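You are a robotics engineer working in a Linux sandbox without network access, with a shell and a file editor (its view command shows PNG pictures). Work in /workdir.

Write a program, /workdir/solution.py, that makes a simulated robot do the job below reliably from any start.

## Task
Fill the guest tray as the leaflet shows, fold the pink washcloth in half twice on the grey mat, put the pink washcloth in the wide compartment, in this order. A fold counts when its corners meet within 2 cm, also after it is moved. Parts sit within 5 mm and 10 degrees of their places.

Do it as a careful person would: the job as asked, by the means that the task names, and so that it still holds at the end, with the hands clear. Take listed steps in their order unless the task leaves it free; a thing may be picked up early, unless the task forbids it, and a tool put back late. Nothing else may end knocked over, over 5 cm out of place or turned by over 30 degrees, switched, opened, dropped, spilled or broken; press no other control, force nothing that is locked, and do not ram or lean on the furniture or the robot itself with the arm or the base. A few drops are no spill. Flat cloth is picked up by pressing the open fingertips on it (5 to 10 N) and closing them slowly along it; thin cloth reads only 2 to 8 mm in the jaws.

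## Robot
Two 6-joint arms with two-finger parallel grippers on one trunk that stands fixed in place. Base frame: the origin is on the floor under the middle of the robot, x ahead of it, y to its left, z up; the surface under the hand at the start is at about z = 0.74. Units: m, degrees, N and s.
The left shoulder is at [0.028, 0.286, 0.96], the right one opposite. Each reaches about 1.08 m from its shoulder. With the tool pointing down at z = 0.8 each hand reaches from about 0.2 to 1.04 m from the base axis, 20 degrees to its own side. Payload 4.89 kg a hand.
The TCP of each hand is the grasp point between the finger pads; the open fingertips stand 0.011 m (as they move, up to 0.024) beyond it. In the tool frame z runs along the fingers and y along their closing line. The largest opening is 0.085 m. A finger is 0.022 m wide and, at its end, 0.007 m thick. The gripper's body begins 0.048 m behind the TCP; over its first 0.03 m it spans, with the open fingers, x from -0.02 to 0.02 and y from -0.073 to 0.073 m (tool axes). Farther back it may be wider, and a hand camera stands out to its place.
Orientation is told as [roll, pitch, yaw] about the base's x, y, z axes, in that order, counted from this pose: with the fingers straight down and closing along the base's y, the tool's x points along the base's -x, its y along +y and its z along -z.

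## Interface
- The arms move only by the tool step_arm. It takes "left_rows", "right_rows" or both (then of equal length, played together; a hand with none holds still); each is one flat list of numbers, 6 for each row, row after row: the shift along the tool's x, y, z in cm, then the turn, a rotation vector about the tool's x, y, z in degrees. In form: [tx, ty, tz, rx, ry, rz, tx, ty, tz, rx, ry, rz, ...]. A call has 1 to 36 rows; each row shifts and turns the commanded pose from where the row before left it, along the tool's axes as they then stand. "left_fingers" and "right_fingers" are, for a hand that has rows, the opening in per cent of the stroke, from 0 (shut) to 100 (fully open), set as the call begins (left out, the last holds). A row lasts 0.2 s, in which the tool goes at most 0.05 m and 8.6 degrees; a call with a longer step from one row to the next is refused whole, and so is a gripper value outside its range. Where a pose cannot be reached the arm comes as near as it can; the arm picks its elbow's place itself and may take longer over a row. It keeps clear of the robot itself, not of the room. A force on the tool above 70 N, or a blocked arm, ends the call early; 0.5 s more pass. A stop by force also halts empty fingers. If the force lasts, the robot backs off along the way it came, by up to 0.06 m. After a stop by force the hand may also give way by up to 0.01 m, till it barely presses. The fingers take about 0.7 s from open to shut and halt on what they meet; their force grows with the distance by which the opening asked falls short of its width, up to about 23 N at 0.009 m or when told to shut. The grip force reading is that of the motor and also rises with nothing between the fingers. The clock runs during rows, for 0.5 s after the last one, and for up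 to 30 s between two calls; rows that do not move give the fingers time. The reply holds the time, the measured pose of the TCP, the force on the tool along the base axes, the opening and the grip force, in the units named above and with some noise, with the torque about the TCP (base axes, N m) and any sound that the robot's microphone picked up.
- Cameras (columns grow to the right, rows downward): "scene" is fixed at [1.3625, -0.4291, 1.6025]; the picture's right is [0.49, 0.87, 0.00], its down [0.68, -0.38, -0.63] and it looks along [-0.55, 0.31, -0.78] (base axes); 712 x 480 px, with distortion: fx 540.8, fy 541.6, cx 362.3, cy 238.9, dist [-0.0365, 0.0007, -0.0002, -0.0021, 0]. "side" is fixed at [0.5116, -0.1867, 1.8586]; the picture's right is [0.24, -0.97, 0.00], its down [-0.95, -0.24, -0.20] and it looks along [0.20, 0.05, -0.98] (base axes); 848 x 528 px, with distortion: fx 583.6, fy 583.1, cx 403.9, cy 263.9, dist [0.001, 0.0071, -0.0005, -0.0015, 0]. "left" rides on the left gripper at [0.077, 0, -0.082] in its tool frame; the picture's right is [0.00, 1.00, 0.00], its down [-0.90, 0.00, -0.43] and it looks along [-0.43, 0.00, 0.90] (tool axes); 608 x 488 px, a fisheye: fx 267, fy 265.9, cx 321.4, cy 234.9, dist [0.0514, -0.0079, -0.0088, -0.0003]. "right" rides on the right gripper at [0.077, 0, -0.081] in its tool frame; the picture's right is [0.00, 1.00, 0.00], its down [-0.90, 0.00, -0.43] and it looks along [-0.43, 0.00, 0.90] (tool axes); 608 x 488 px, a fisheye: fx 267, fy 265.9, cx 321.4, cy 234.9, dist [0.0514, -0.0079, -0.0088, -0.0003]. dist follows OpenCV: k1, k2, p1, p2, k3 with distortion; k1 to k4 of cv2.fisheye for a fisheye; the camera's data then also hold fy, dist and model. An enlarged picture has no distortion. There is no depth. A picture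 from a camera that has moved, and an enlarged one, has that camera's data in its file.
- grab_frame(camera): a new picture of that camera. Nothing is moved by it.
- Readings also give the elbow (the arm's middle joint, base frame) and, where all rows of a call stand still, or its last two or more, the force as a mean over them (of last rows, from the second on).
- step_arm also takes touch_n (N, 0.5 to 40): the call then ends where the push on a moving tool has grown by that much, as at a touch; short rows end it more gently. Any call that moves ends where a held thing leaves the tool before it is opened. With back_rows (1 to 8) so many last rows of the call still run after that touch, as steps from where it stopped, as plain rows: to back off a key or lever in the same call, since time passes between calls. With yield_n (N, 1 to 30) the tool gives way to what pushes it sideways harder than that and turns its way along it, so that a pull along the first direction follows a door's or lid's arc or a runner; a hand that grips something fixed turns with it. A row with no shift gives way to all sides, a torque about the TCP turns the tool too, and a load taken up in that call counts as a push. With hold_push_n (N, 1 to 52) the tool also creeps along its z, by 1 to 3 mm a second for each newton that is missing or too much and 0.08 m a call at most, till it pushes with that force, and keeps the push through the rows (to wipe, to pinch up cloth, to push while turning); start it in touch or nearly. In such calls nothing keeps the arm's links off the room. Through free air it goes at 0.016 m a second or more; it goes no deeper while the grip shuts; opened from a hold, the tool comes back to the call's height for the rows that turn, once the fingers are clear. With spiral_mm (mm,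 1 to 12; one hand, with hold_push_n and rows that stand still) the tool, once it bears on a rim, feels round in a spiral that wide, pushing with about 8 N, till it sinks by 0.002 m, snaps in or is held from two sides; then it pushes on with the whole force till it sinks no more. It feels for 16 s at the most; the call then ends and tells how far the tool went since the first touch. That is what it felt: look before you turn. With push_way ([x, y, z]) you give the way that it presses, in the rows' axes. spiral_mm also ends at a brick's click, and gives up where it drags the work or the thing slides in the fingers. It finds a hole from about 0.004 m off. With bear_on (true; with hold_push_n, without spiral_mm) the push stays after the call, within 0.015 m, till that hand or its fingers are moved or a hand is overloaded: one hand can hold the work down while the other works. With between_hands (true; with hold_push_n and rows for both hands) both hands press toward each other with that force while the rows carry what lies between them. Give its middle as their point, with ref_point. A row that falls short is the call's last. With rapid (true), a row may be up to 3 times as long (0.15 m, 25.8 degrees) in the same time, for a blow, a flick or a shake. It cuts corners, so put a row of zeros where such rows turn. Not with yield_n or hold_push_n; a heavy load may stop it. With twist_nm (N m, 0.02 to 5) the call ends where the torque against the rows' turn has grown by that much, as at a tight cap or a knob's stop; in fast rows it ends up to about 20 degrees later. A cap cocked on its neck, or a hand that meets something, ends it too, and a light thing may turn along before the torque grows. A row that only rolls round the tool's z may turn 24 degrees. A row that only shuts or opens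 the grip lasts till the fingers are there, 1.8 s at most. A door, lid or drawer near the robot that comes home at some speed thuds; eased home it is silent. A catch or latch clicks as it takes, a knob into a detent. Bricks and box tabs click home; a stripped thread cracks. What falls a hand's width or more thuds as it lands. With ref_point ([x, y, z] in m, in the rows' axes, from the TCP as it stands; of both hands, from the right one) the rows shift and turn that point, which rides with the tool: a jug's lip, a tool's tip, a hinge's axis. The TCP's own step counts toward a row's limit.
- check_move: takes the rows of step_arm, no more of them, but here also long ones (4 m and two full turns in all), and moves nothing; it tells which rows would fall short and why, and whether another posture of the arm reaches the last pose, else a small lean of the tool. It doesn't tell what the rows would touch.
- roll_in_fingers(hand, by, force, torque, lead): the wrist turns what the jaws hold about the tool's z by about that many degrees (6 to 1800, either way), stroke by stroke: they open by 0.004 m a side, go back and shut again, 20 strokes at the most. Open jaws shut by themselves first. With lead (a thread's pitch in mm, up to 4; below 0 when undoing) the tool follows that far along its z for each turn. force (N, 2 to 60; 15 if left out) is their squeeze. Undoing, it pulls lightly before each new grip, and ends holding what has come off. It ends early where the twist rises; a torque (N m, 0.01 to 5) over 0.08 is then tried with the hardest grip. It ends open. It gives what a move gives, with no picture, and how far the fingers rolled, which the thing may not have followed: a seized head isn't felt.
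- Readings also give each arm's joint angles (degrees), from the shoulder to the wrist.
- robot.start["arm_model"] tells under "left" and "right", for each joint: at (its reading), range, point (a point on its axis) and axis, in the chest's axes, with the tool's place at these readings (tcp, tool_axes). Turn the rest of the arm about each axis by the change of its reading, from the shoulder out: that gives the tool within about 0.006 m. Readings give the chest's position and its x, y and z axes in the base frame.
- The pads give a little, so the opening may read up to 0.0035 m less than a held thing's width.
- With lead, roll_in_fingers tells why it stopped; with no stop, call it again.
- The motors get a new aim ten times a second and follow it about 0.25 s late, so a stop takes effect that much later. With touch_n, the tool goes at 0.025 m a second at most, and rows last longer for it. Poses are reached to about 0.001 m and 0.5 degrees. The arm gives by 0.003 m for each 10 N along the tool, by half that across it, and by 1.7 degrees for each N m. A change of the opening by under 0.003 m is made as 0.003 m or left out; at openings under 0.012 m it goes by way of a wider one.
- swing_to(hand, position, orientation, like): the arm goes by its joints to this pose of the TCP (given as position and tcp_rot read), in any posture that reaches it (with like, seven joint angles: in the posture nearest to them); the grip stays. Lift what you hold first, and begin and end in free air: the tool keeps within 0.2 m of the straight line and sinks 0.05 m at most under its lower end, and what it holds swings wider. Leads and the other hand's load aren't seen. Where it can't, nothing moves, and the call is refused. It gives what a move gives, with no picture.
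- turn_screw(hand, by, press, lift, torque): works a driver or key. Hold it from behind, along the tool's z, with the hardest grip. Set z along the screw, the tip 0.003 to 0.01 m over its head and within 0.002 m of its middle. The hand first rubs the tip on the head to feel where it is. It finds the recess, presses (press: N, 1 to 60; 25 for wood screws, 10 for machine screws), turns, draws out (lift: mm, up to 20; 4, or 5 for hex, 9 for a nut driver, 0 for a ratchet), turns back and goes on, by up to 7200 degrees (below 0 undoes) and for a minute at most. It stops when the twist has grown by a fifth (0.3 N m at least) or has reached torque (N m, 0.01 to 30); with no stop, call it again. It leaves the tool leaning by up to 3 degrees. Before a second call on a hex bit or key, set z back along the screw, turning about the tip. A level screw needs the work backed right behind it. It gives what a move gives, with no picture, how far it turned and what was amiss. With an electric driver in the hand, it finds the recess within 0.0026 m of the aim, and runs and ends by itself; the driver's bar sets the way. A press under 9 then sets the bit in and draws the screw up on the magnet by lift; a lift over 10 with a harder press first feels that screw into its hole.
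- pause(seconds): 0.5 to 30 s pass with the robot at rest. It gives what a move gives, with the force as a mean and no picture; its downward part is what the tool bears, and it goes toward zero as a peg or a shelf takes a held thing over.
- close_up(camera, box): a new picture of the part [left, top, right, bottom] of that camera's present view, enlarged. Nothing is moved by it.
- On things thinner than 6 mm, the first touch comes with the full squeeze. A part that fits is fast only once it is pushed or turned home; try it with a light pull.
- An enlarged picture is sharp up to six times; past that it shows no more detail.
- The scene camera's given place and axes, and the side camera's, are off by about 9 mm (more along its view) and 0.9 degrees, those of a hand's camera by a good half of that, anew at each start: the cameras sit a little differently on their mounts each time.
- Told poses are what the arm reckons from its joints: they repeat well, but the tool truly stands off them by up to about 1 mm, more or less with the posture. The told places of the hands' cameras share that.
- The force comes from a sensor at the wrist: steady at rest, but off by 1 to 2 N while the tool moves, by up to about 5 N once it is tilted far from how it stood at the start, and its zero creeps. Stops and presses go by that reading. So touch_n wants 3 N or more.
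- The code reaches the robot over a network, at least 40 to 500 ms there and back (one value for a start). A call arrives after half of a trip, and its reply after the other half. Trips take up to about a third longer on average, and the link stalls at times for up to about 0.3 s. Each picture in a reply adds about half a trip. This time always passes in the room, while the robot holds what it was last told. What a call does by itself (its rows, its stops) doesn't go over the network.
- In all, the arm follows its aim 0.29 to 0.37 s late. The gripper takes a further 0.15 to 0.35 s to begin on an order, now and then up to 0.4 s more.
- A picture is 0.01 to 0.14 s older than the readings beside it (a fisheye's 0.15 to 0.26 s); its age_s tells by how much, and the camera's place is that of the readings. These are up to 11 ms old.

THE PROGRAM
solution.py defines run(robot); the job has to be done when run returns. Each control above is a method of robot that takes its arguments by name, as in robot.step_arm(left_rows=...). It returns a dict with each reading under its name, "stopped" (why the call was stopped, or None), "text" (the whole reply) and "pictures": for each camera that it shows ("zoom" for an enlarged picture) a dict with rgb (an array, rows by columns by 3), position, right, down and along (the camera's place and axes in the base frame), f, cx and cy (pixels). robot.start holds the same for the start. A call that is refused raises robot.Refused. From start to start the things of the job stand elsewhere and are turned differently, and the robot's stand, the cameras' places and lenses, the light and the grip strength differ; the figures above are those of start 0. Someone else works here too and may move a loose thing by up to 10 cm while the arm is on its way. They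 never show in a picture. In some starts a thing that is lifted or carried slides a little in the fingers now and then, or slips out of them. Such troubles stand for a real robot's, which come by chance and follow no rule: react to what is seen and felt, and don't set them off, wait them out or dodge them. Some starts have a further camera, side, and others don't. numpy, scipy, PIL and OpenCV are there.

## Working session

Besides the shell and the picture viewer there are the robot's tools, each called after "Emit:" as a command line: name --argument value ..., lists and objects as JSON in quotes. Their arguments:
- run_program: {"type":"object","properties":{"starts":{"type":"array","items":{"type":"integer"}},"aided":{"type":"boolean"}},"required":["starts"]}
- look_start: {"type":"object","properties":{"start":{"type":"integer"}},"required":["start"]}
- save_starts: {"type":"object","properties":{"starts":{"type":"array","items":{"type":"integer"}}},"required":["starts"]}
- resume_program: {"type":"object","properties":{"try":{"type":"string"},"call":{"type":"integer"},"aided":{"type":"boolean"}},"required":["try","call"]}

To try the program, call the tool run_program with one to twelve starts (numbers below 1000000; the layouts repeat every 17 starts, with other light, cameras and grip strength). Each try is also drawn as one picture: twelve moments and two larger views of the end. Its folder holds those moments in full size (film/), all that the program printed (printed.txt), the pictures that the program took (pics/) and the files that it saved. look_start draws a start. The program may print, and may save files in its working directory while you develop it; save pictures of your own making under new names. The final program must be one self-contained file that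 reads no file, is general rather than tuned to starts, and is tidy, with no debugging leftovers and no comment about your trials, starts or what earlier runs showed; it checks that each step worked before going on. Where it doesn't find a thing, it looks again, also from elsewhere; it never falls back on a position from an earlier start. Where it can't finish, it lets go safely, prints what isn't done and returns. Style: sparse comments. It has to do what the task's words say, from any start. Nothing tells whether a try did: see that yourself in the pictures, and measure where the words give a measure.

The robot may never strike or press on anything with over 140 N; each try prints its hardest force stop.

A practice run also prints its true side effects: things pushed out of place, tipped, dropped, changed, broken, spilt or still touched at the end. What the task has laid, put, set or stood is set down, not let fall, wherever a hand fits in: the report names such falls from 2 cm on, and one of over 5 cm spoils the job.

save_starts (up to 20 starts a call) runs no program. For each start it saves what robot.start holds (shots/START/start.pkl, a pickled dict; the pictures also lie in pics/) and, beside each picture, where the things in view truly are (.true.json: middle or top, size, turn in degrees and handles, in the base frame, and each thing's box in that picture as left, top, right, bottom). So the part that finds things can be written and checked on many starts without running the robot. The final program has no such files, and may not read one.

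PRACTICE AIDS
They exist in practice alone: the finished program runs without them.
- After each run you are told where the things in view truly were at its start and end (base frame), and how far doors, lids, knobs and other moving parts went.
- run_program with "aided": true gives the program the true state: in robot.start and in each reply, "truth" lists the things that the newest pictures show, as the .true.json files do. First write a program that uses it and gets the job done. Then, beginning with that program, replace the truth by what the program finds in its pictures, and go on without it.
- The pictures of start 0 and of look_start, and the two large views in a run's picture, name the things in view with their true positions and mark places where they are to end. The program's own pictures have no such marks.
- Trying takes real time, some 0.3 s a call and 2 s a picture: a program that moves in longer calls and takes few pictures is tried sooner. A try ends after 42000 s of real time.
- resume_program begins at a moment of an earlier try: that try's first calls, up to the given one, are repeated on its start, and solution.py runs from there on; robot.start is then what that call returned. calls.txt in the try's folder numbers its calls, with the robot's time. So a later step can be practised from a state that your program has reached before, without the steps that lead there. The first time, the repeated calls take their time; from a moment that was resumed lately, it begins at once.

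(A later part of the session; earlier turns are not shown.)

```bash
cd /workdir && cat src/e_rig.py src/f_table.py
```

```text
# ---------------------------------------------------------------- moving and looking

LENS = vec(0.077, 0, -0.082)
LENS_AXES = np.array([[0, 1, 0], [-0.902, 0, -0.431], [-0.431, 0, 0.902]]).T


def lean_and_yaw(pose):
    axis = np.cross(-UP, pose[:3, 2])
    lean = unit(axis) * np.degrees(np.arctan2(np.linalg.norm(axis), -pose[2, 2]))
    return lean, yaw_of(turn(-lean) @ pose[:3, :3] @ DOWN)


def line(hand, start, end, step=0.045):
    """Poses from start to end, easing in and out, turning the way the last joint allows."""
    (lean0, yaw0), (lean1, yaw1) = lean_and_yaw(start), lean_and_yaw(end)
    roll = posture(hand, end)[1] - posture(hand, start)[1]
    swing = roll + wrap(yaw1 - yaw0 - roll)
    shift = place_of(end) - place_of(start)
    rows = max(np.linalg.norm(shift) / step, (abs(swing) + np.linalg.norm(lean1 - lean0)) / 7.5)
    count = int(np.ceil(rows)) + 2 if rows > 0.25 else 1
    pace = np.minimum(np.minimum(np.arange(1, count + 1), np.arange(count, 0, -1)), 3)
    poses = [frame(place_of(start) + s * shift, turn(lean0 + s * (lean1 - lean0)) @ tool_axes(yaw0 + s * swing))
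             for s in np.cumsum(pace) / pace.sum()]
    return [within_reach(hand, pose, spare=0) for pose in poses[:-1]] + [end]


def viewpoint(target, distance, yaw=0.0, tilt=0.0):
    """The tool's pose from which its camera has the target in sight, clear of the fingers."""
    axes = tool_axes(yaw, tilt)
    return frame(target - axes @ (LENS + distance * unit(vec(-0.3, 0, 1))), axes)


def within_reach(hand, pose, pivot=None, spare=0.004):
    """The pose, tilted away from the shoulder about the pivot as far as the arm needs."""
    pivot = place_of(pose) if pivot is None else pivot
    axis = unit(np.cross(pivot - shoulder(hand), UP))
    for tilt in np.arange(0, 45, 0.5):
        tilted = frame(pivot, turn(axis * tilt)) @ shifted(pose, -pivot)
        if posture(hand, tilted)[0] < LONGEST - spare:
            break
    return tilted


class Rig:
    def __init__(self, robot):
        self.robot, self.now = robot, robot.start
        self.cameras = {hand: Camera() for hand in SIDE}
        self.asked = dict.fromkeys(SIDE, STROKE)

    def pose(self, hand):
        angles = Rotation.from_euler("xyz", self.now[hand + "_tcp_rot"], degrees=True)
        return frame(self.now[hand + "_position"], angles.as_matrix() @ DOWN)

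    def opening(self, hand):
        return self.now[hand + "_opening"]

    def holds_something(self, hand):
        return self.opening(hand) > self.asked[hand] + 0.003

    def play(self, paths, openings=None, **options):
        """Run the hands through their poses together; gives the reason if that was cut short."""
        count = max(len(path) for path in paths.values())
        for first in range(0, count, 36):
            call = dict(options)
            for hand, path in paths.items():
                last, rows = path[first - 1 if first <= len(path) else -1] if first else self.pose(hand), []
                for k in range(first, min(first + 36, count)):
                    pose = path[min(k, len(path) - 1)]
                    step = inverse(last) @ pose
                    rows += vec(100 * place_of(step), turn_of(step[:3, :3])).round(4).tolist()
                    last = pose
                call[hand + "_rows"] = rows
                if openings and hand in openings:
                    self.asked[hand] = openings[hand]
                    call[hand + "_fingers"] = float(np.clip(100 * openings[hand] / STROKE, 0, 100))
            self.now = self.robot.step_arm(**call)
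            if self.now["stopped"]:
                return self.now["stopped"]
        return None

    def go(self, routes, step=0.045, openings=None, rest=1):
        """Take each hand through its waypoints and come to rest."""
        paths = {}
        for hand, route in routes.items():
            path = [self.pose(hand)]
            for pose in route:
                if np.abs(pose - path[-1]).max() > 1e-4 or len(path) == 1:
                    path += line(hand, path[-1], pose, step)
            paths[hand] = path[1:] + path[-1:] * rest
        stop = self.play(paths, openings)
        if stop:
            raise Mishap(stop)
        for hand, path in paths.items():
            if np.linalg.norm(place_of(path[-1]) - place_of(self.pose(hand))) > 0.015:
                raise Mishap(f"the {hand} hand did not get where it was sent")

    def feel(self, hand, goal, step=0.002, force=4.5):
        """Creep straight to the goal, stopping at a touch."""
        start = place_of(self.pose(hand))
        count = int(np.linalg.norm(place_of(goal) - start) / step) + 1
        path = [frame(place, goal[:3, :3]) for place in np.linspace(start, place_of(goal), count + 1)[1:]]
        return self.play({hand: path + [goal]}, touch_n=force)

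    def grip(self, openings):
        return self.play({hand: [self.pose(hand)] for hand in openings}, openings)

    def look(self, hand, around=None):
        """A picture from the hand's camera; enlarged to hold the given points, if there are any."""
        tool = self.pose(hand)
        cover = [(Shape([Solid(box(*spans)) for spans in finger_boxes(self.opening(hand))]), tool)]
        if around is None:
            return View(self.robot.grab_frame(camera=hand)["pictures"][hand], self.cameras[hand], cover)
        wide = View(self.robot.start["pictures"][hand], self.cameras[hand])
        pixels = wide.project(around, nudged(tool @ frame(LENS, LENS_AXES), self.cameras[hand].mount))
        middle, half = (pixels.max(axis=0) + pixels.min(axis=0)) / 2, np.maximum(np.ptp(pixels, axis=0) / 2 + 8, 50)
        corners = np.clip([middle - half, middle + half], 0, [wide.width - 1, wide.height - 1])
        reply = self.robot.close_up(camera=hand, box=[int(c) for c in corners.ravel()])
        return View(reply["pictures"]["zoom"], self.cameras[hand], cover)


# ---------------------------------------------------------------- what is where

TABLE_AREA = vec(0.5, -0.68), vec(1.05, 0.62)
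ON_TABLE = vec(0.01, 0.01, 0.0005, 0, 0, 3)
NEARBY, AROUND = vec(0.002, 0.002, 0.0005, 0, 0, 3), spread((0, 0.005, -0.005), (0, 0.005, -0.005))
MOUNT_SLACK = vec(0.004, 0.004, 0.008, 0.5, 0.5, 0.5)
FIND_ORDER = [CUP, SOAP, LOTION, CONDITIONER, SHAMPOO, BALM, LID, DISH, BRUSH]
SWEEPS = (0.78, 0), (0.72, 15), (0.66, 25)
PARKED = {hand: frame((0.48, 0.56 * side, 1.1), tool_axes()) for hand, side in SIDE.items()}


class Table:
    """The poses of the tray, the mat and the parts, kept up by looking."""

    def __init__(self, rig):
        self.rig, self.at, self.seated, self.trodden = rig, {}, [], []

    def things(self, *but):
        poses = {**self.at, **{part: self.at[TRAY] @ part.seat for part in self.seated}}
        return [(body, pose) for body, pose in poses.items() if body not in but]

    def hiders(self, *but):
        return [(body.shape, pose) for body, pose in self.things(TRAY, MAT, *but)]

    def safe_height(self, *but):
        return max([TABLE_Z + 0.082] + [pose[2, 3] + body.height for body, pose in self.things(*but)]) + 0.02

    def clearance(self, points, *but):
        """How near the points come to the things, or to the leaflet that leans back behind the tray."""
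        back = carry(self.at[TRAY], oblong(0.37, 0.214, 0))[:, 0].max() + 0.01
        least = (back + 0.36 * (points[:, 2] - TABLE_Z) - points[:, 0]).min()
        for body, pose in self.things(*but):
            if body is TRAY or np.linalg.norm(points[0, :2] - pose[:2, 3]) < 0.25:
                least = min(least, body.gaps(pose, points).min())
        return least

    def loose_near(self, place, distance):
        gaps = {body: np.linalg.norm(pose[:2, 3] - place[:2]) for body, pose in self.at.items() if isinstance(body, Part)}
        return sorted((part for part in gaps if gaps[part] < distance), key=gaps.get)

    def free_spots(self, part, near, lying=False):
        """Roomy places for the part, nearest first; they lie among the things, and so on the table."""
        corners = [carry(pose, body.skin)[:, :2] for body, pose in self.things()] + self.trodden
        planes = ConvexHull(np.vstack(corners)).equations
        spots = box(np.arange(0.6, 0.86, 0.015), np.arange(-0.55, 0.4, 0.015), [TABLE_Z])
        spots = spots[(spots[:, :2] @ planes[:, :2].T + planes[:, 2]).max(axis=1) < -0.02]
        spots = spots[np.linalg.norm((spots - shoulder("right"))[:, :2], axis=1) < 0.86]
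        room = np.min([body.gaps(pose, spots) for body, pose in self.things(part)], axis=0)
        room -= np.linalg.norm(carry(part.rests[lying][0], part.skin)[:, :2], axis=1).max()
        cost = 0.1 * np.linalg.norm((spots - near)[:, :2], axis=1) - np.minimum(room, 0.04)
        chosen = []
        for k in np.argsort(cost):
            if room[k] > 0.004 and all(np.linalg.norm(spots[k] - spot) > 0.025 for spot in chosen):
                chosen.append(spots[k])
        return chosen[:40]

    def aloft(self, hand, tool, below=0.035):
        """The pose raised till a point that far below it passes over everything."""
        return within_reach(hand, shifted(tool, UP * max(self.safe_height() + below - tool[2, 3], 0)))

    def travel(self, hand, tool, below=0.035, opening=None, rest=1):
        """Take the hand over everything to above a pose, and the other one out of its way."""
        routes = {name: [self.aloft(name, self.rig.pose(name), below if name == hand else 0.035)] for name in SIDE}
        routes[hand].append(self.aloft(hand, tool, below))
        routes[other(hand)].append(PARKED[other(hand)])
        self.rig.go(routes, openings=opening and {hand: opening}, rest=rest)

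    def withdraw(self):
        routes = {}
        for hand in SIDE:
            pose = self.rig.pose(hand)
            routes[hand] = line(hand, pose, self.aloft(hand, pose, 0.06), 0.03)
        self.rig.play(routes)

    def let_go(self):
        """Lower whatever a hand still holds till it rests on something, open the hand and rise."""
        rig = self.rig
        for hand in SIDE:
            if rig.holds_something(hand):
                pose = rig.pose(hand)
                rig.feel(hand, shifted(pose, UP * min(TABLE_Z + 0.04 - pose[2, 3], 0)), 0.005)
                rig.grip({hand: min(rig.opening(hand) + 0.02, STROKE)})
        self.withdraw()

    def sweep(self, x=0.78, tilt=0.0):
        views = {hand: [] for hand in SIDE}
        for y in (0.0, 0.26):
            self.rig.go({hand: [frame((x, y - 0.13 + 0.25 * side, 1.05), tool_axes(0, tilt))]
                           for hand, side in SIDE.items()})
            for hand in SIDE:
                views[hand].append(self.rig.look(hand))
        return views

    def survey(self):
        for x, tilt in SWEEPS:
            views = self.sweep(x, tilt)
            self.learn_wood(views)
            found = {body: Plan(views[hand], TABLE_AREA[0], TABLE_AREA[1] + [0.15, 0], 0.003).find(body.looks)
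                     for body, hand in ((TRAY, "right"), (MAT, "left"))}
            note_found(found)
            if all(score > body.looks.least for body, (_, score) in found.items()):
                break
        else:
            raise Trouble("the tray and the mat were not both found")
        self.at = {body: pose for body, (pose, _) in found.items()}
        self.learn_wood(views)
        self.calibrate("right", TRAY, oblong(0.17, 0.21, INSERT_TOP, 0, INSERT_MIDDLE[0]), 0.25)
        self.calibrate("left", MAT, oblong(MAT_SIDE + 0.02, MAT_SIDE + 0.02, MAT_TOP), 0.32)
        self.find_parts(views["left"] + views["right"], *TABLE_AREA, FIND_ORDER)

    def learn_wood(self, views):
        """Most of what lies before the robot, apart from the things already known, is bare table."""
        bare = box(np.arange(0.66, 1.0, 0.01), np.arange(-0.5, 0.5, 0.01), [TABLE_Z])
        for body, pose in self.things():
            bare = bare[body.gaps(pose, bare) > 0.01]
        for hand in SIDE:
            self.rig.cameras[hand].wood = np.median(np.vstack([
                sample(view.tones, view.project(bare[view.shows(bare) & (unit(view.eye - bare)[:, 2] > 0.7)])[None])[0]
                for view in views[hand]]), axis=0)

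    def calibrate(self, hand, body, window, distance):
        """Look at the body from three sides, to learn how the hand's camera sits on its mount."""
        window, views = carry(self.at[body], window), []
        heading = np.degrees(np.arctan2(*(window.mean(axis=0) - shoulder(hand))[1::-1]))
        for yaw, tilt in ((65, -5), (0, 25), (-65, -5)):
            pose = viewpoint(window.mean(axis=0), distance, heading + yaw, tilt)
            while posture(hand, pose)[0] > LONGEST - 0.02:
                pose = shifted(pose, -0.01 * turn(UP * heading)[:, 0])
            self.rig.go({hand: [pose], other(hand): [PARKED[other(hand)]]}, rest=3)
            views.append(self.rig.look(hand, window))

        def find(depth):
            self.rig.cameras[hand].mount[2] = depth
            return [self.around(view, self.at[body], 0.24).find(body.looks, yaw_of(self.at[body]) + np.arange(-2, 3))
                    for view in views]

        depth = max(np.arange(-0.024, 0.025, 0.008), key=lambda depth: sum(score for _, score in find(depth)))
        fits = [(view, *fit(body.shape, pose, [view], vec(0.01, 0.01, 0.01, 1, 1, 3), (0.008, 0.004, 0.002, 0.001)))
                for view, (pose, _) in zip(views, find(depth))]
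        good = [(view, pose) for view, pose, share in fits if share > max(0.4, 0.75 * max(f[2] for f in fits))]
        if len(good) < 2:
            raise Trouble(f"the {body.name} could not be measured")
        views, seen = zip(*good)
        self.at[body], _ = fit(body.shape, self.at[body], views, ON_TABLE, (0.001, 0.002, 0.001, 0.0006),
                               mount_slack=MOUNT_SLACK, seen=seen)

    @staticmethod
    def around(view, pose, half):
        return Plan([view], pose[:2, 3] - half, pose[:2, 3] + half)

    def locate(self, part, plans, but=()):
        """The part, standing or lying on one of the plans, as the pictures bear it out best; None if they don't."""
        fits = []
        for plan, (rest, looks) in product(plans, part.rests):
            spot, score = plan.find(looks, taken=self.things(MAT, part, *but))
            if score > looks.least:
                skin = carry(spot @ rest, part.skin)
                sight = [view.shows(skin).mean() / view.pixel_size(place_of(spot)) for view in plan.views]
                views = [view for view, good in zip(plan.views, sight) if good >= 0.7 * max(sight)]
                fits.append(best_fit(part.shape, spot @ rest, views, NEARBY, AROUND, self.hiders(part, *but), spot))
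                note("rest", part, fits[-1].pose, fits[-1].merit, score)
        return max((found for found in fits if found.merit > 0.4), key=lambda found: found.merit, default=None)

    def find_parts(self, views, low, high, parts):
        """Search an area for the parts and note where they are; gives those that were seen."""
        plan, unseen = Plan(views, low, high), sorted(parts, key=FIND_ORDER.index)
        for part in unseen[:]:
            found = self.locate(part, [plan], unseen)
            if found:
                self.at[part] = found.pose
                unseen.remove(part)
        return [part for part in parts if part not in unseen]

    def search(self, part):
        """Look all over the table and the tray, from several sides if need be, till the part is seen."""
        for x, tilt in SWEEPS:
            views = sum(self.sweep(x, tilt).values(), [])
            if part in self.find_parts(views, *TABLE_AREA, [p for p in LEAFLET_ORDER if p not in self.seated]):
                return
            if self.sees_seated("right", part, (40, -40)):
                return
            tray = carry(self.at[TRAY], TRAY.skin)[:, :2]
            found = self.locate(part, [Plan(views, tray.min(axis=0) - 0.05, tray.max(axis=0) + 0.05, ground=ground)
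                                       for ground in (FLOOR, INSERT_TOP)], [TRAY])
            if found:
                self.at[part] = found.pose
                return
        raise Trouble(f"the {part.name} was not found")

    def review(self, view, middle):
        """Look for the loose parts near a place again, as someone may have moved them."""
        parts = [part for part in self.loose_near(middle, 0.12) if self.stands(part)]
        return self.find_parts([view], middle[:2] - 0.17, middle[:2] + 0.17, parts)

    def stands(self, part):
        """Whether the part is upright on the bare table."""
        pose = self.at[part]
        return lean_of(pose) < 5 and min(body.gaps(self.at[body], carry(pose, part.skin)).min() for body in (TRAY, MAT)) > -0.002

    def look_from(self, hand, points, yaw):
        middle = points.mean(axis=0)
        self.travel(hand, within_reach(hand, viewpoint(middle, 0.25, yaw, 10), middle), opening=STROKE, rest=3)
        return self.rig.look(hand, points)

    def examine(self, part):
        """Measure a fallen part from two sides, as it may lie on something, or tilted."""
        middle = carry(self.at.pop(part), part.middle)
        hand = "left" if middle[1] > 0.1 else "right"
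        views = [self.look_from(hand, middle + box(*[(-0.07, 0.07)] * 2, [0]), yaw) for yaw in (45, -45)]
        found = self.locate(part, [Plan(views, middle[:2] - 0.1, middle[:2] + 0.1, ground=ground)
                                   for ground in (0, FLOOR, 0.013, INSERT_TOP)], [TRAY])
        if not found:
            raise Mishap(f"the {part.name} is not where it was")
        lying = lies(found.pose)
        pivot = frame(carry(found.pose, part.middle), yaw=yaw_of(found.pose @ inverse(part.rests[lying][0])))
        guesses = [pivot @ frame(yaw=yaw) @ inverse(pivot) @ found.pose for yaw in (0, 180)[:1 + lying]]
        steps = spread(z=(0, 0.005, -0.005), about_y=(0, 12, -12, 24, -24))
        self.at[part] = max((best_fit(part.shape, guess, views, vec(0.002, 0.002, 0.002, 3 * (not lying), 3, 3), steps,
                                      self.hiders(), pivot) for guess in guesses), key=lambda found: found.merit).pose
        note("examined", part, self.at[part], found.merit, views[-1])

    def refind_tray(self, view, others=(), far=True):
        """The tray's pose as the view shows it, or None; if it has been moved, that is noted."""
        others, pose = self.hiders() + list(others), self.at[TRAY]
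        seen, share = fit(TRAY.shape, pose, [view], ON_TABLE * [0.07, 0.07, 0.5, 0, 0, 0.05], (0.002, 0.001, 0.0006), others)
        note("tray", TRAY, seen, share, view)
        if share > 0.55:
            return seen
        if far:
            pose, _ = self.around(view, pose, 0.33).find(TRAY.looks, yaw_of(pose) + np.arange(-39, 40, 3))
        moved, better = fit(TRAY.shape, pose, [view], ON_TABLE, (0.008, 0.005, 0.003, 0.002, 0.001, 0.0006), others)
        note("moved", TRAY, moved, better, view)
        if better > max(share + 0.1, 0.45):
            self.at[TRAY] = moved
            return moved
        return seen if share > 0.4 else None

    def look_at_tray(self):
        for yaw in (0, 40, -40):
            target = carry(self.at[TRAY], INSERT_MIDDLE)
            self.travel("right", within_reach("right", viewpoint(target, 0.3, yaw, 10), target), opening=STROKE, rest=2)
            if self.refind_tray(self.rig.look("right")) is not None:
                return
        raise Trouble("the tray was not found again")

    def sees_seated(self, hand, part, yaws=(None, 40, -40)):
        """Whether the part shows in its place, from where the hand is or else from beside it; if so, that is noted."""
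        seat = self.at[TRAY] @ part.seat
        points = carry(seat, np.vstack([part.skin, ring(0.06, part.entry)]))
        for yaw in yaws:
            view = self.look_from(hand, points, yaw) if yaw else self.rig.look(hand, points)
            merit, pose = best_fit(part.shape, seat, [view], vec(0.002, 0.002, 0.002, 1, 1, 2), spread(), self.hiders(part))
            note("seated", part, pose, merit, view)
            if merit > 0.6 and np.linalg.norm((pose - seat)[:3, 3]) < 0.005 and lean_of(pose) < 10:
                self.seated.append(part)
                return True
        return False
```

```bash
cd /workdir && cat src/g_parts.py; cat f2.py dbg.py xlib.py x3.py mk.sh
```

```text
# ---------------------------------------------------------------- filling the tray

# A way to move a part to a goal: the tool's poses where it takes it and where it puts it down.
Grasp = namedtuple("Grasp", "part hand hold take opening put goal")
RELEASE = 0.006
IN_HAND = vec(0.0015, 0.001, 0.0015, 1, 3, 1)
SLIDES = spread((0, 0.005, -0.005), [0], (0, 0.005, -0.005, 0.01, 0.015, 0.02), (0, 10, -10))


def hold_pose(hold, tilt, lying=False):
    """The tool in a part's axes, with the lowest corner of the fingertips at the hold's height.

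    On a lying part the fingertips keep back, as far as they must to clear the table.
    """
    axes = tool_axes(0, tilt)
    pad = UP * (hold.height + 0.011 * abs(axes[2, 0]) - 0.010 * axes[2, 2])
    if lying:
        pad[0] -= np.sign(axes[0, 2]) * max(0.011 * abs(axes[0, 0]) + 0.010 * abs(axes[0, 2]) + 0.003 - hold.width / 2, 0)
    return frame(pad + axes[:, 2] * (0.010 - tip_length(hold.width)), axes)


def centred(hold, held):
    """The jaws centre what they hold and turn its flat sides to themselves."""
    held = shifted(held, vec(0, -carry(held, UP * hold.height)[1], 0))
    if hold.across is not None:
        side = held[:3, :3] @ turn(UP * hold.across)[:, 0]
        held = held @ frame(yaw=np.degrees(np.arcsin(np.cross(side, [0, np.sign(side[1]), 0]) @ held[:3, 2])))
    return held


def aimed(grasp, held, goal):
    """The tool's pose, near the planned one, that has the held part at the goal."""
    spin = yaw_of(inverse(goal) @ grasp.put @ held)
    return goal @ frame(yaw=spin if grasp.part.round else spin - wrap(spin, 180)) @ inverse(held)


class Planner:
    def __init__(self, rig, table):
        self.rig, self.table = rig, table

    def room(self, hand, tool, opening, part, spare=0.001):
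        if not reachable(hand, tool, spare):
            return -np.inf
        skin = carry(tool, hand_skin(opening))
        room = min(self.table.clearance(skin, part), skin[:, 2].min() - TABLE_Z + 0.002)
        if tool[2, 2] > -0.87:
            wrist, forearm, across = wrist_joints(hand, tool)
            joints = np.array([wrist, wrist + 0.05 * tool[:3, 2], forearm, forearm + 0.1 * SIDE[hand] * across])
            room = min(room, self.table.clearance(joints, part) - 0.065, joints[:, 2].min() - TABLE_Z - 0.065)
        return room

    def best_hold(self, hand, part, pose, hold, grip, extras, least):
        """The cheapest way to have the hand at the part: (cost, tool's pose, opening)."""
        best, roll_now = (np.inf, None, None), posture(hand, self.rig.pose(hand))[1]
        yaws = (0, 180) if lies(pose) else range(0, 360, 15) if part.round else (hold.across - 90, hold.across + 90)
        for tool in (pose @ frame(yaw=yaw) @ grip for yaw in yaws):
            for extra in extras if tool[2, 2] < -0.45 else ():
                opening = min(hold.width + extra, STROKE)
                room, roll = self.room(hand, tool, opening, part, 0.009), posture(hand, tool)[1]
                cost = (max(0.008 - room, 0) * 1000 + (extras[0] - extra) * 300
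                        + (abs(roll) + abs(roll - roll_now)) / 120)
                if room > least and cost < best[0]:
                    best = cost, tool, opening
        return best

    def plan(self, hand, part, start, goal):
        """The best grasp; one that stands a part up shares the quarter turn between taking and putting."""
        best, grasp = np.inf, None
        holds = [part.holds[0]._replace(height=0.4 * part.height)] if lies(start) else part.holds
        lean = (lean_of(start) + lean_of(goal)) / 2 * lies(start)
        for rank, hold in enumerate(holds):
            for extra, side in product((0, 8, 16, -8, 24, -16), (1, -1)[:1 + lies(start)]):
                cost, grip = 3 * rank + abs(extra) / 5, hold_pose(hold, side * (lean + extra), lies(start))
                if cost >= best:
                    continue
                taking, take, opening = self.best_hold(hand, part, start, hold, grip, (0.02, 0.01), 0.002 - 0.003 * lies(start))
                if cost + taking < best:
                    putting, put, _ = self.best_hold(hand, part, goal, hold, grip, (RELEASE,), 0)
                    if cost + taking + putting < best:
                        best, grasp = cost + taking + putting, Grasp(part, hand, hold, take, opening, put, goal)
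        return grasp

    def straight_in(self, part, start):
        return None if lies(start) else self.plan("right", part, start, self.table.at[TRAY] @ part.seat)

    def put_aside(self, part, good, lying=False):
        """A grasp that takes the part to a free spot on the table that is good for what comes next."""
        start = self.table.at[part]
        yaws = (90, -90, 180) if lying else (0,) if part.round else (yaw_of(start), yaw_of(self.table.at[TRAY]))
        hands = sorted(SIDE, key=lambda hand: np.linalg.norm(shoulder(hand) - place_of(start)))
        for spot, yaw in product(self.table.free_spots(part, place_of(start), lying), yaws):
            goal = frame(spot, yaw=yaw) @ part.rests[lying][0]
            grasp = self.plan(hands[0], part, start, goal) or self.plan(hands[1], part, start, goal)
            if grasp and good(goal):
                return grasp
        return None

    def choose(self, part):
        """Straight into the tray; else by way of a free spot; else it is turned, or a neighbour makes room first."""
        start = self.table.at[part]
        grasp = self.straight_in(part, start) or self.put_aside(part, lambda spot: self.straight_in(part, spot))
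        if grasp is None and lies(start):
            grasp = self.put_aside(part, lambda spot: any(
                self.plan(hand, part, spot, frame(vec(spot[:2, 3], TABLE_Z))) for hand in SIDE), True)
        for neighbour in self.table.loose_near(place_of(start), 0.12):
            if grasp is None and neighbour is not part:
                grasp = self.put_aside(neighbour, lambda spot: np.linalg.norm((spot - start)[:2, 3]) > 0.13)
        if grasp is None:
            raise Trouble(f"no way was found to take the {part.name}")
        return grasp


class Filler(Planner):
    def fill(self):
        table = self.table
        for part in LEAFLET_ORDER:
            for _ in range(12):
                try:
                    if part in table.at:
                        self.deliver(*self.take(part))
                    else:
                        table.search(part)
                except Mishap as mishap:
                    print(f"{part.name}: {mishap}")
                    table.let_go()
                if part in table.seated:
                    break
            else:
                raise Trouble(f"the {part.name} could not be put in its place")

    def approach(self, part):
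        """Go over what is to be taken next, till a look from there shows it where it was thought to be."""
        table = self.table
        if not table.stands(part):
            table.examine(part)
        grasp = self.choose(part)
        for _ in range(4 * table.stands(grasp.part)):
            last, before = grasp, place_of(table.at[grasp.part])
            table.travel(last.hand, last.take, opening=last.opening)
            view = self.rig.look(last.hand)
            if last.part not in table.review(view, before) or not table.stands(last.part):
                del table.at[last.part]
                raise Mishap(f"the {last.part.name} is not where it was")
            note("review", last.part, table.at[last.part], np.linalg.norm(place_of(table.at[last.part]) - before), view)
            grasp = self.choose(part)
            if grasp[:2] == last[:2] and np.linalg.norm(place_of(table.at[grasp.part]) - before) < 0.02:
                break
        table.travel(grasp.hand, grasp.take, opening=grasp.opening, rest=0)
        return grasp

    def take(self, wanted):
        """Pick up the part or what is in its way; gives the grasp and the part's pose in the tool's axes."""
        rig, table = self.rig, self.table
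        grasp = self.approach(wanted)
        part, hand, hold = grasp[:3]
        guess = table.at[part]
        top = carry(guess, part.skin)[:, 2].max()
        rig.go({hand: [shifted(grasp.take, UP * (top + 0.03 - grasp.take[2, 3]))]}, rest=0)
        if rig.feel(hand, grasp.take, 0.005) and rig.pose(hand)[2, 3] > grasp.take[2, 3] + 0.004:
            raise Mishap(f"the hand met something beside the {part.name}")
        view = rig.look(hand, carry(guess, part.skin))
        pivot = frame(carry(guess, part.middle), yaw=lean_and_yaw(grasp.take)[1])
        merit, pose = best_fit(part.shape, guess, [view], NEARBY, AROUND, table.hiders(part), pivot)
        note("at", part, pose, merit, view)
        if merit < 0.7:
            raise Mishap(f"the {part.name} is not between the fingers")
        rig.go({hand: [shifted(rig.pose(hand), (carry(pose, part.middle) - place_of(pivot)) * [1, 1, 0])]}, rest=0)
        rig.grip({hand: hold.width - 0.010})
        note("gripped", part, pose, rig.opening(hand))
        if not self.holding(grasp):
            rig.grip({hand: grasp.opening})
            raise Mishap(f"the {part.name} was not gripped")
        if table.stands(part):
            table.trodden.append(carry(pose, part.skin)[:, :2])
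        del table.at[part]
        return grasp, centred(hold, inverse(rig.pose(hand)) @ pose)

    def holding(self, grasp):
        return abs(self.rig.opening(grasp.hand) - grasp.hold.width) < 0.005

    def see_held(self, grasp, held, view):
        """The part's pose in the tool's axes, from a picture; it may have slid or turned between the pads."""
        part, tool = grasp.part, self.rig.pose(grasp.hand)
        if not self.holding(grasp):
            raise Mishap(f"the {part.name} slipped out")
        pads = tool @ frame(UP * (tip_length(grasp.hold.width) - 0.01))
        merit, pose = best_fit(part.shape, tool @ held, [view], IN_HAND, SLIDES, (), pads)
        note("held", part, pose, merit, view)
        return inverse(tool) @ pose if merit > 0.6 else held

    def deliver(self, grasp, held):
        rig, table = self.rig, self.table
        part, hand = grasp[:2]
        rig.go({hand: [shifted(rig.pose(hand), UP * 0.012)]}, rest=0)
        seated, aside = False, [grasp.goal]
        if np.allclose(grasp.goal, table.at[TRAY] @ part.seat):
            aside = []
            try:
                seated, held = self.insert(grasp, held)
            except Mishap as mishap:
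                if not self.holding(grasp):
                    raise
                print(f"{part.name}: {mishap}")
        if not seated:
            table.at[part] = self.set_down(grasp, held, aside)
        rig.grip({hand: grasp.hold.width + RELEASE})
        rig.go({hand: [shifted(rig.pose(hand), UP * 0.015), table.aloft(hand, rig.pose(hand))]}, rest=2)
        if seated:
            table.sees_seated(hand, part)

    def carry_to(self, grasp, held, goal):
        tool = aimed(grasp, held, goal)
        self.table.travel(grasp.hand, tool, max(tool[2, 3] - goal[2, 3] + 0.004, 0.035 * lies(goal)), rest=2)
        view = self.rig.look(grasp.hand)
        return view, self.see_held(grasp, held, view)

    def insert(self, grasp, held):
        """Lower the part into its place; gives whether it went home, and how it lies in the hand."""
        rig, table = self.rig, self.table
        part, hand = grasp[:2]
        for _ in range(4):
            before = table.at[TRAY]
            view, held = self.carry_to(grasp, held, before @ part.seat)
            if table.refind_tray(view, [(part.shape, rig.pose(hand) @ held)]) is None or table.at[TRAY] is not before:
                continue
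            goal = before @ part.seat
            if self.room(hand, aimed(grasp, held, goal), grasp.hold.width, part) < -0.0015:
                break
            rig.go({hand: [shifted(aimed(grasp, held, goal), UP * (part.entry + 0.01))]}, step=0.03, rest=3)
            view = rig.look(hand, np.vstack([carry(rig.pose(hand) @ held, part.skin), carry(goal, ring(0.06, part.entry))]))
            held = self.see_held(grasp, held, view)
            tray = table.refind_tray(view, [(part.shape, rig.pose(hand) @ held)], far=False)
            if tray is not None and self.lower(grasp, aimed(grasp, held, tray @ part.seat), part.entry):
                return True, held
        return False, held

    def lower(self, grasp, tool, entry):
        rig, hand = self.rig, grasp.hand
        rig.go({hand: [shifted(tool, UP * (entry + 0.007))]}, rest=0)
        rig.feel(hand, shifted(tool, -UP * 0.002), 0.002)
        note("down", grasp.part, tool, rig.pose(hand)[2, 3] - tool[2, 3])
        if self.holding(grasp) and rig.pose(hand)[2, 3] - tool[2, 3] > max(entry / 2, 0.004):
            way = (rig.pose(hand)[:3, :3].T @ -UP).round(4).tolist()
            rig.play({hand: [rig.pose(hand)] * 3}, hold_push_n=6, spiral_mm=3, push_way=way)
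            note("spiral", grasp.part, tool, rig.pose(hand)[2, 3] - tool[2, 3])
        return rig.pose(hand)[2, 3] - tool[2, 3] < max(entry / 2, 0.004)

    def set_down(self, grasp, held, goals):
        """Put the part on the table, at one of the goals if that is free, else wherever there is room; gives its pose."""
        rig, table = self.rig, self.table
        part, hand = grasp[:2]
        spots = table.free_spots(part, place_of(grasp.goal), lies(grasp.goal))
        for goal in goals + [frame(spot + UP * part.rests[lies(grasp.goal)][0][2, 3], grasp.goal[:3, :3]) for spot in spots]:
            if self.is_free(grasp, held, goal):
                view, held = self.carry_to(grasp, held, goal)
                table.review(view, place_of(goal))
                if self.is_free(grasp, held, goal):
                    rig.go({hand: [shifted(aimed(grasp, held, goal), UP * 0.015)]}, step=0.03, rest=3)
                    held = self.see_held(grasp, held, rig.look(hand, carry(rig.pose(hand) @ held, part.skin)))
                    rig.go({hand: [shifted(aimed(grasp, held, goal), UP * 0.01)]}, rest=0)
                    rig.feel(hand, shifted(aimed(grasp, held, goal), -UP * 0.004), 0.002)
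                    note("set", part, goal, (rig.pose(hand) @ held - goal)[2, 3])
                    return goal
        raise Trouble(f"there is no room to put the {part.name} down")

    def is_free(self, grasp, held, goal):
        return (self.room(grasp.hand, aimed(grasp, held, goal), grasp.hold.width + RELEASE, grasp.part) > -0.002
                and self.table.clearance(carry(goal, grasp.part.skin)) > 0.003)

def run(robot):
    spy=SPY[0]=Spy(robot); rig=Rig(spy); table=Table(rig)
    try:
        table.survey(); print('survey',spy.n,spy.st['t'],[b.name for b in LEAFLET_ORDER if b not in table.at], 'mat err',((table.at[MAT]-spy.tpose('grey mat'))[:2,3]*1e3).round(1)); snap(table,'survey')
        Filler(rig,table).fill(); snap(table,'filled')
        F=Folder(rig,table); F.attempt(F.first_fold); snap(table,'fold1'); F.attempt(F.second_fold); snap(table,'fold2'); F.attempt(F.put_away)
    except Trouble as e: print('TROUBLE',e)
    finally: spy.save()


# ---- development harness
import pickle, time
class Spy:
    def __init__(s,robot):
        s.r=robot; s.start=robot.start; s.Refused=robot.Refused; s.log=[]; s.st=robot.start; s.truth={}; s.tag=''; s.n=0; s.t0=time.time(); s.note(robot.start)
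    def note(s,r):
        for t in r.get('truth') or []: s.truth[t['name'].replace('travel ','')]=t
    def __getattr__(s,name):
        def f(**kw):
            r=getattr(s.r,name)(**kw); s.note(r); s.n+=1
            if 't' in r: s.st=r
            if r.get('stopped'): log('   [%d] stopped: %s'%(s.n,r['stopped'][:150]),'as much as was asked' not in r['stopped'] and 'sank' not in r['stopped'])
            for p in (r.get('pictures') or {}).values():
                s.log.append(dict(cam=kw.get('camera'),tag=s.tag,n=s.n,pic=p,st={k:v for k,v in s.st.items() if k not in('pictures','text','truth','arm_model')},truth=r.get('truth')))
            return r
        return f
    def tpose(s,name):
        t=s.truth[name]
        if 'top' in t: return frame(t['top'][:2]+[TABLE_Z],yaw=t['yaw'])
        return frame(t['centre'][:2]+[t['foot_top_z'][0]],yaw=t['yaw'])
    def aim(s,cam,pt,half,tag=''):
        c=s.cams[cam] if hasattr(s,'cams') and 'cams' in s.__dict__ else s.start['pictures'][cam]
        d=np.array(pt)-c['position']; z=d@c['along']; u=c['cx']+c['f']*(d@c['right'])/z; v=c['cy']+c['f']*(d@c['down'])/z
        w=c['f']*half/z; H,W=c['rgb'].shape[:2]; s.tag=tag
        return s.close_up(camera=cam,box=[int(x) for x in (max(0,u-w*W/H),max(0,v-w),min(W,u+w*W/H),min(H,v+w))])
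    def save(s):
        pickle.dump(s.log,open('log.pkl','wb')); print('real %.0f s, calls %d'%(time.time()-s.t0,s.n))
SPY=[None]; LOUD=('away',)
def log(t,loud):
    open('notes.txt','a').write(t+'\n')
    if loud: print(t.split(' l(')[0].split(' r(')[0])
def note(tag,body,pose,value,extra=None):
    spy=SPY[0]; t=spy.truth.get(body.name); txt=''
    if t and isinstance(extra,View) and 'centre' in t:
        mid=carry(pose,UP*t['size'][2]/2); e=(mid-np.array(t['centre']))*1e3
        txt='err %4.1f %4.1f %4.1f'%tuple(e)
        if not getattr(body,'round',False): txt+=' yaw %.1f'%wrap(yaw_of(pose)-t['yaw'],180)
        txt+=' lean %.1f/%s z %s'%(lean_of(pose),t['tilt'],t['foot_top_z'][0])
    if isinstance(extra,View):
        l=spy.log[-1]; l['tag']+=' '+tag; l.setdefault('over',[]).append((body.name,pose)); l['mount']=extra.camera.mount.copy(); l['wood']=extra.camera.wood
    odd=tag in('spiral','examined','moved') or (tag in('at','held','seated') and value<.8) or (tag=='review' and value>.015)
    if tag=='rest': txt='score %.2f lean %d'%(extra,lean_of(pose))
    elif isinstance(extra,View) and t and 'centre' in t and tag=='held' and np.abs(e).max()>4: odd=1
    log('[%d] t%.0f %s %s %.3f %s'%(spy.n,spy.st['t'],body.name.split()[0 if 'bottle' in body.name else 1][:5],tag,value,txt),odd)
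PRM=dict(shift=.006,flap1=.002,z1=.02,flap2=.0105,z2=.03,x2=-.003)
def note_sides(s): log('   sides %s'%(s*1e3).round().astype(int).ravel().tolist(),0)
def note_cloth(tag,F,outline=None,view=None):
    spy=SPY[0]; t=spy.truth.get('pink washcloth'); txt=''; st=spy.st
    if t:
        c=np.array(t['own_corners']); c=carry(inverse(F.axes),c); d=np.linalg.norm(c[:,None,:2]-c[None,:,:2],axis=2).max()
        txt=' '.join('(%d %d %d)'%tuple(x) for x in (c*1000).round())+' top %d'%((t['top_z']-.74)*1e3)+(' SPREAD %d'%(d*1e3) if d<.1 else '')
    if outline is not None:
        txt+=' est '+' '.join('(%d %d)'%tuple((p*1e3).round()[:2]) for p in (outline if len(outline)==1 else [corner(outline,*k) for k in ((-1,1),(-1,-1),(1,-1),(1,1))]))
        l=spy.log[-1]; l['tag']+=' '+tag; l['outline']=outline; l['axes']=F.axes; l['mount']=view.camera.mount.copy(); l['wood']=view.camera.wood
    else:
        for h in SIDE:
            p=F.tip(h)
            if p[2]<.26: txt+=' %s(%d %d %d) w%.1f F%s'%(h[0],*(p*1e3).round(),st[h+'_opening']*1e3,np.round(st[h+'_wrist_force']).astype(int).tolist())
        if tag in SHOTS and t: spy.aim('scene',np.array(t['centre'])+[0,0,.01],.12,tag)
    log('[%d] t%.0f %s %s'%(spy.n,st['t'],tag,txt),tag in LOUD)
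SHOTS=()
def snap(table,tag):
    spy=SPY[0]
    s=dict(n=spy.n,cams={h:(c.mount.tolist(),[float(x) for x in c.wood]) for h,c in table.rig.cameras.items()},at={b.name:p.tolist() for b,p in table.at.items()},seated=[b.name for b in table.seated],trodden=[t[::9].tolist() for t in table.trodden])
    open('state_%s.py'%tag,'w').write('\nSTATE=%r\n'%s); log('STATE %s call %d'%(tag,spy.n),0)
def restore(robot):
    spy=SPY[0]=Spy(robot); pics={}
    for c in ('scene','left','right'):
        r=robot.grab_frame(camera=c); spy.note(r); pics[c]=r['pictures'][c]
    spy.n=STATE['n']+3; spy.start=dict(robot.start); spy.start['pictures']=pics
    rig=Rig(spy); table=Table(rig); by={b.name:b for b in [TRAY,MAT]+LEAFLET_ORDER}
    for h,(m,w) in STATE['cams'].items(): rig.cameras[h].mount[:]=m; rig.cameras[h].wood=np.array(w,np.float32)
    table.at={by[n]:np.array(p) for n,p in STATE['at'].items()}; table.seated=[by[n] for n in STATE['seated']]; table.trodden=[np.array(t) for t in STATE['trodden']]
    return spy,rig,table
def note_found(f): pass

def xsetup(robot):
    spy=SPY[0]=Spy(robot); pics={}
    for c in ('scene','side','left'):
        r=robot.grab_frame(camera=c); spy.note(r); pics[c]=r['pictures'][c]
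    pics['right']=pics['left']; spy.start=dict(robot.start); spy.start['pictures']=pics
    rig=Rig(spy); table=Table(rig); table.at={MAT:spy.tpose('grey mat'),TRAY:spy.tpose('guest tray')}
    return spy,rig,table,Folder(rig,table)
def corners(F): return carry(inverse(F.axes),SPY[0].truth['pink washcloth']['own_corners'])
def shot(F,tag,cam='scene',r=.11): SPY[0].aim(cam,np.array(SPY[0].truth['pink washcloth']['centre'])+[0,0,.01],r,tag)
def tl(F,hand,tip,yaw=0,lean=(0,0,0),w=0):
    return within_reach(hand,F.axes@frame(tip,turn(np.array(lean,float))@tool_axes(yaw))@frame(-UP*tip_length(w)),carry(F.axes,tip))
def stroke(F,hand,at,by,push):
    rig=F.rig
    rig.go({hand:[tl(F,hand,vec(at[:2],.08)),tl(F,hand,vec(at[:2],.030))]},openings={hand:0})
    rig.play({hand:[rig.pose(hand)]*5},hold_push_n=push); note_cloth('pressed',F)
    p=rig.pose(hand); n=int(np.linalg.norm(by)/.002)+1
    rig.play({hand:[shifted(p,F.axes[:3,:3]@vec(by,0)*k/n) for k in range(1,n+1)]},hold_push_n=push); note_cloth('stroked',F)
    rig.go({hand:[shifted(rig.pose(hand),UP*.05)]}); note_cloth('lifted',F)

def unpinch(F,h,out,opening,steps=3):
    rig=F.rig; w=np.linspace(rig.opening(h),opening,steps+1)
    for a,b in zip(w,w[1:]):
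        rig.play({h:[shifted(rig.pose(h),F.axes[:3,:3]@out*(b-a)/2)]*2},{h:b}); note_cloth('opening',F)
def run(robot):
    spy,rig,table,F=xsetup(robot); h='right'; note_cloth('start',F); out=-LEFT
    try:
        c=corners(F); m=c.mean(0); opening=.062; depth=.048
        spot=vec(m[0]-.05,c[:,1].min()+.005+depth-opening/2,.010)
        rig.go({'left':[PARKED['left']]})
        F.pinch({h:spot},out,opening,12,4,(.004,.03))
        tips={h:spot*[1,1,0]}
        F.draw(tips,out,[(-.045,.09,12),(-.06,.17,15)]); note_cloth('up',F)
        F.axes=F.squared(table.at[TRAY]@frame(COMPARTMENT_MIDDLE),180,90); tips={h:LEFT*-.013}; out=-AHEAD
        F.draw(tips,out,[(-.09,.17,20)],.03)
        F.draw(tips,out,[(-.09,.125,20),(-.045,.10,15)],.02); note_cloth('mid',F)
        F.draw(tips,out,[(-.005,.065,12),(.015,.03,12)],.015); note_cloth('mid',F)
        F.draw(tips,out,[(.028,.017,12)],.01); note_cloth('down',F); shot(F,'down')
        unpinch(F,h,out,.056); shot(F,'open')
        rig.go({h:[shifted(rig.pose(h),UP*.1)]},.02); note_cloth('away',F)
    except Trouble as e: print('TROUBLE',e)
    finally: spy.save()
#!/bin/bash
# mk.sh extra.py... : sources + harness + experiment
cat src/[a-x]_*.py dbg.py "$@" > solution.py; python3 -c "compile(open('solution.py').read(),'s','exec')"
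```

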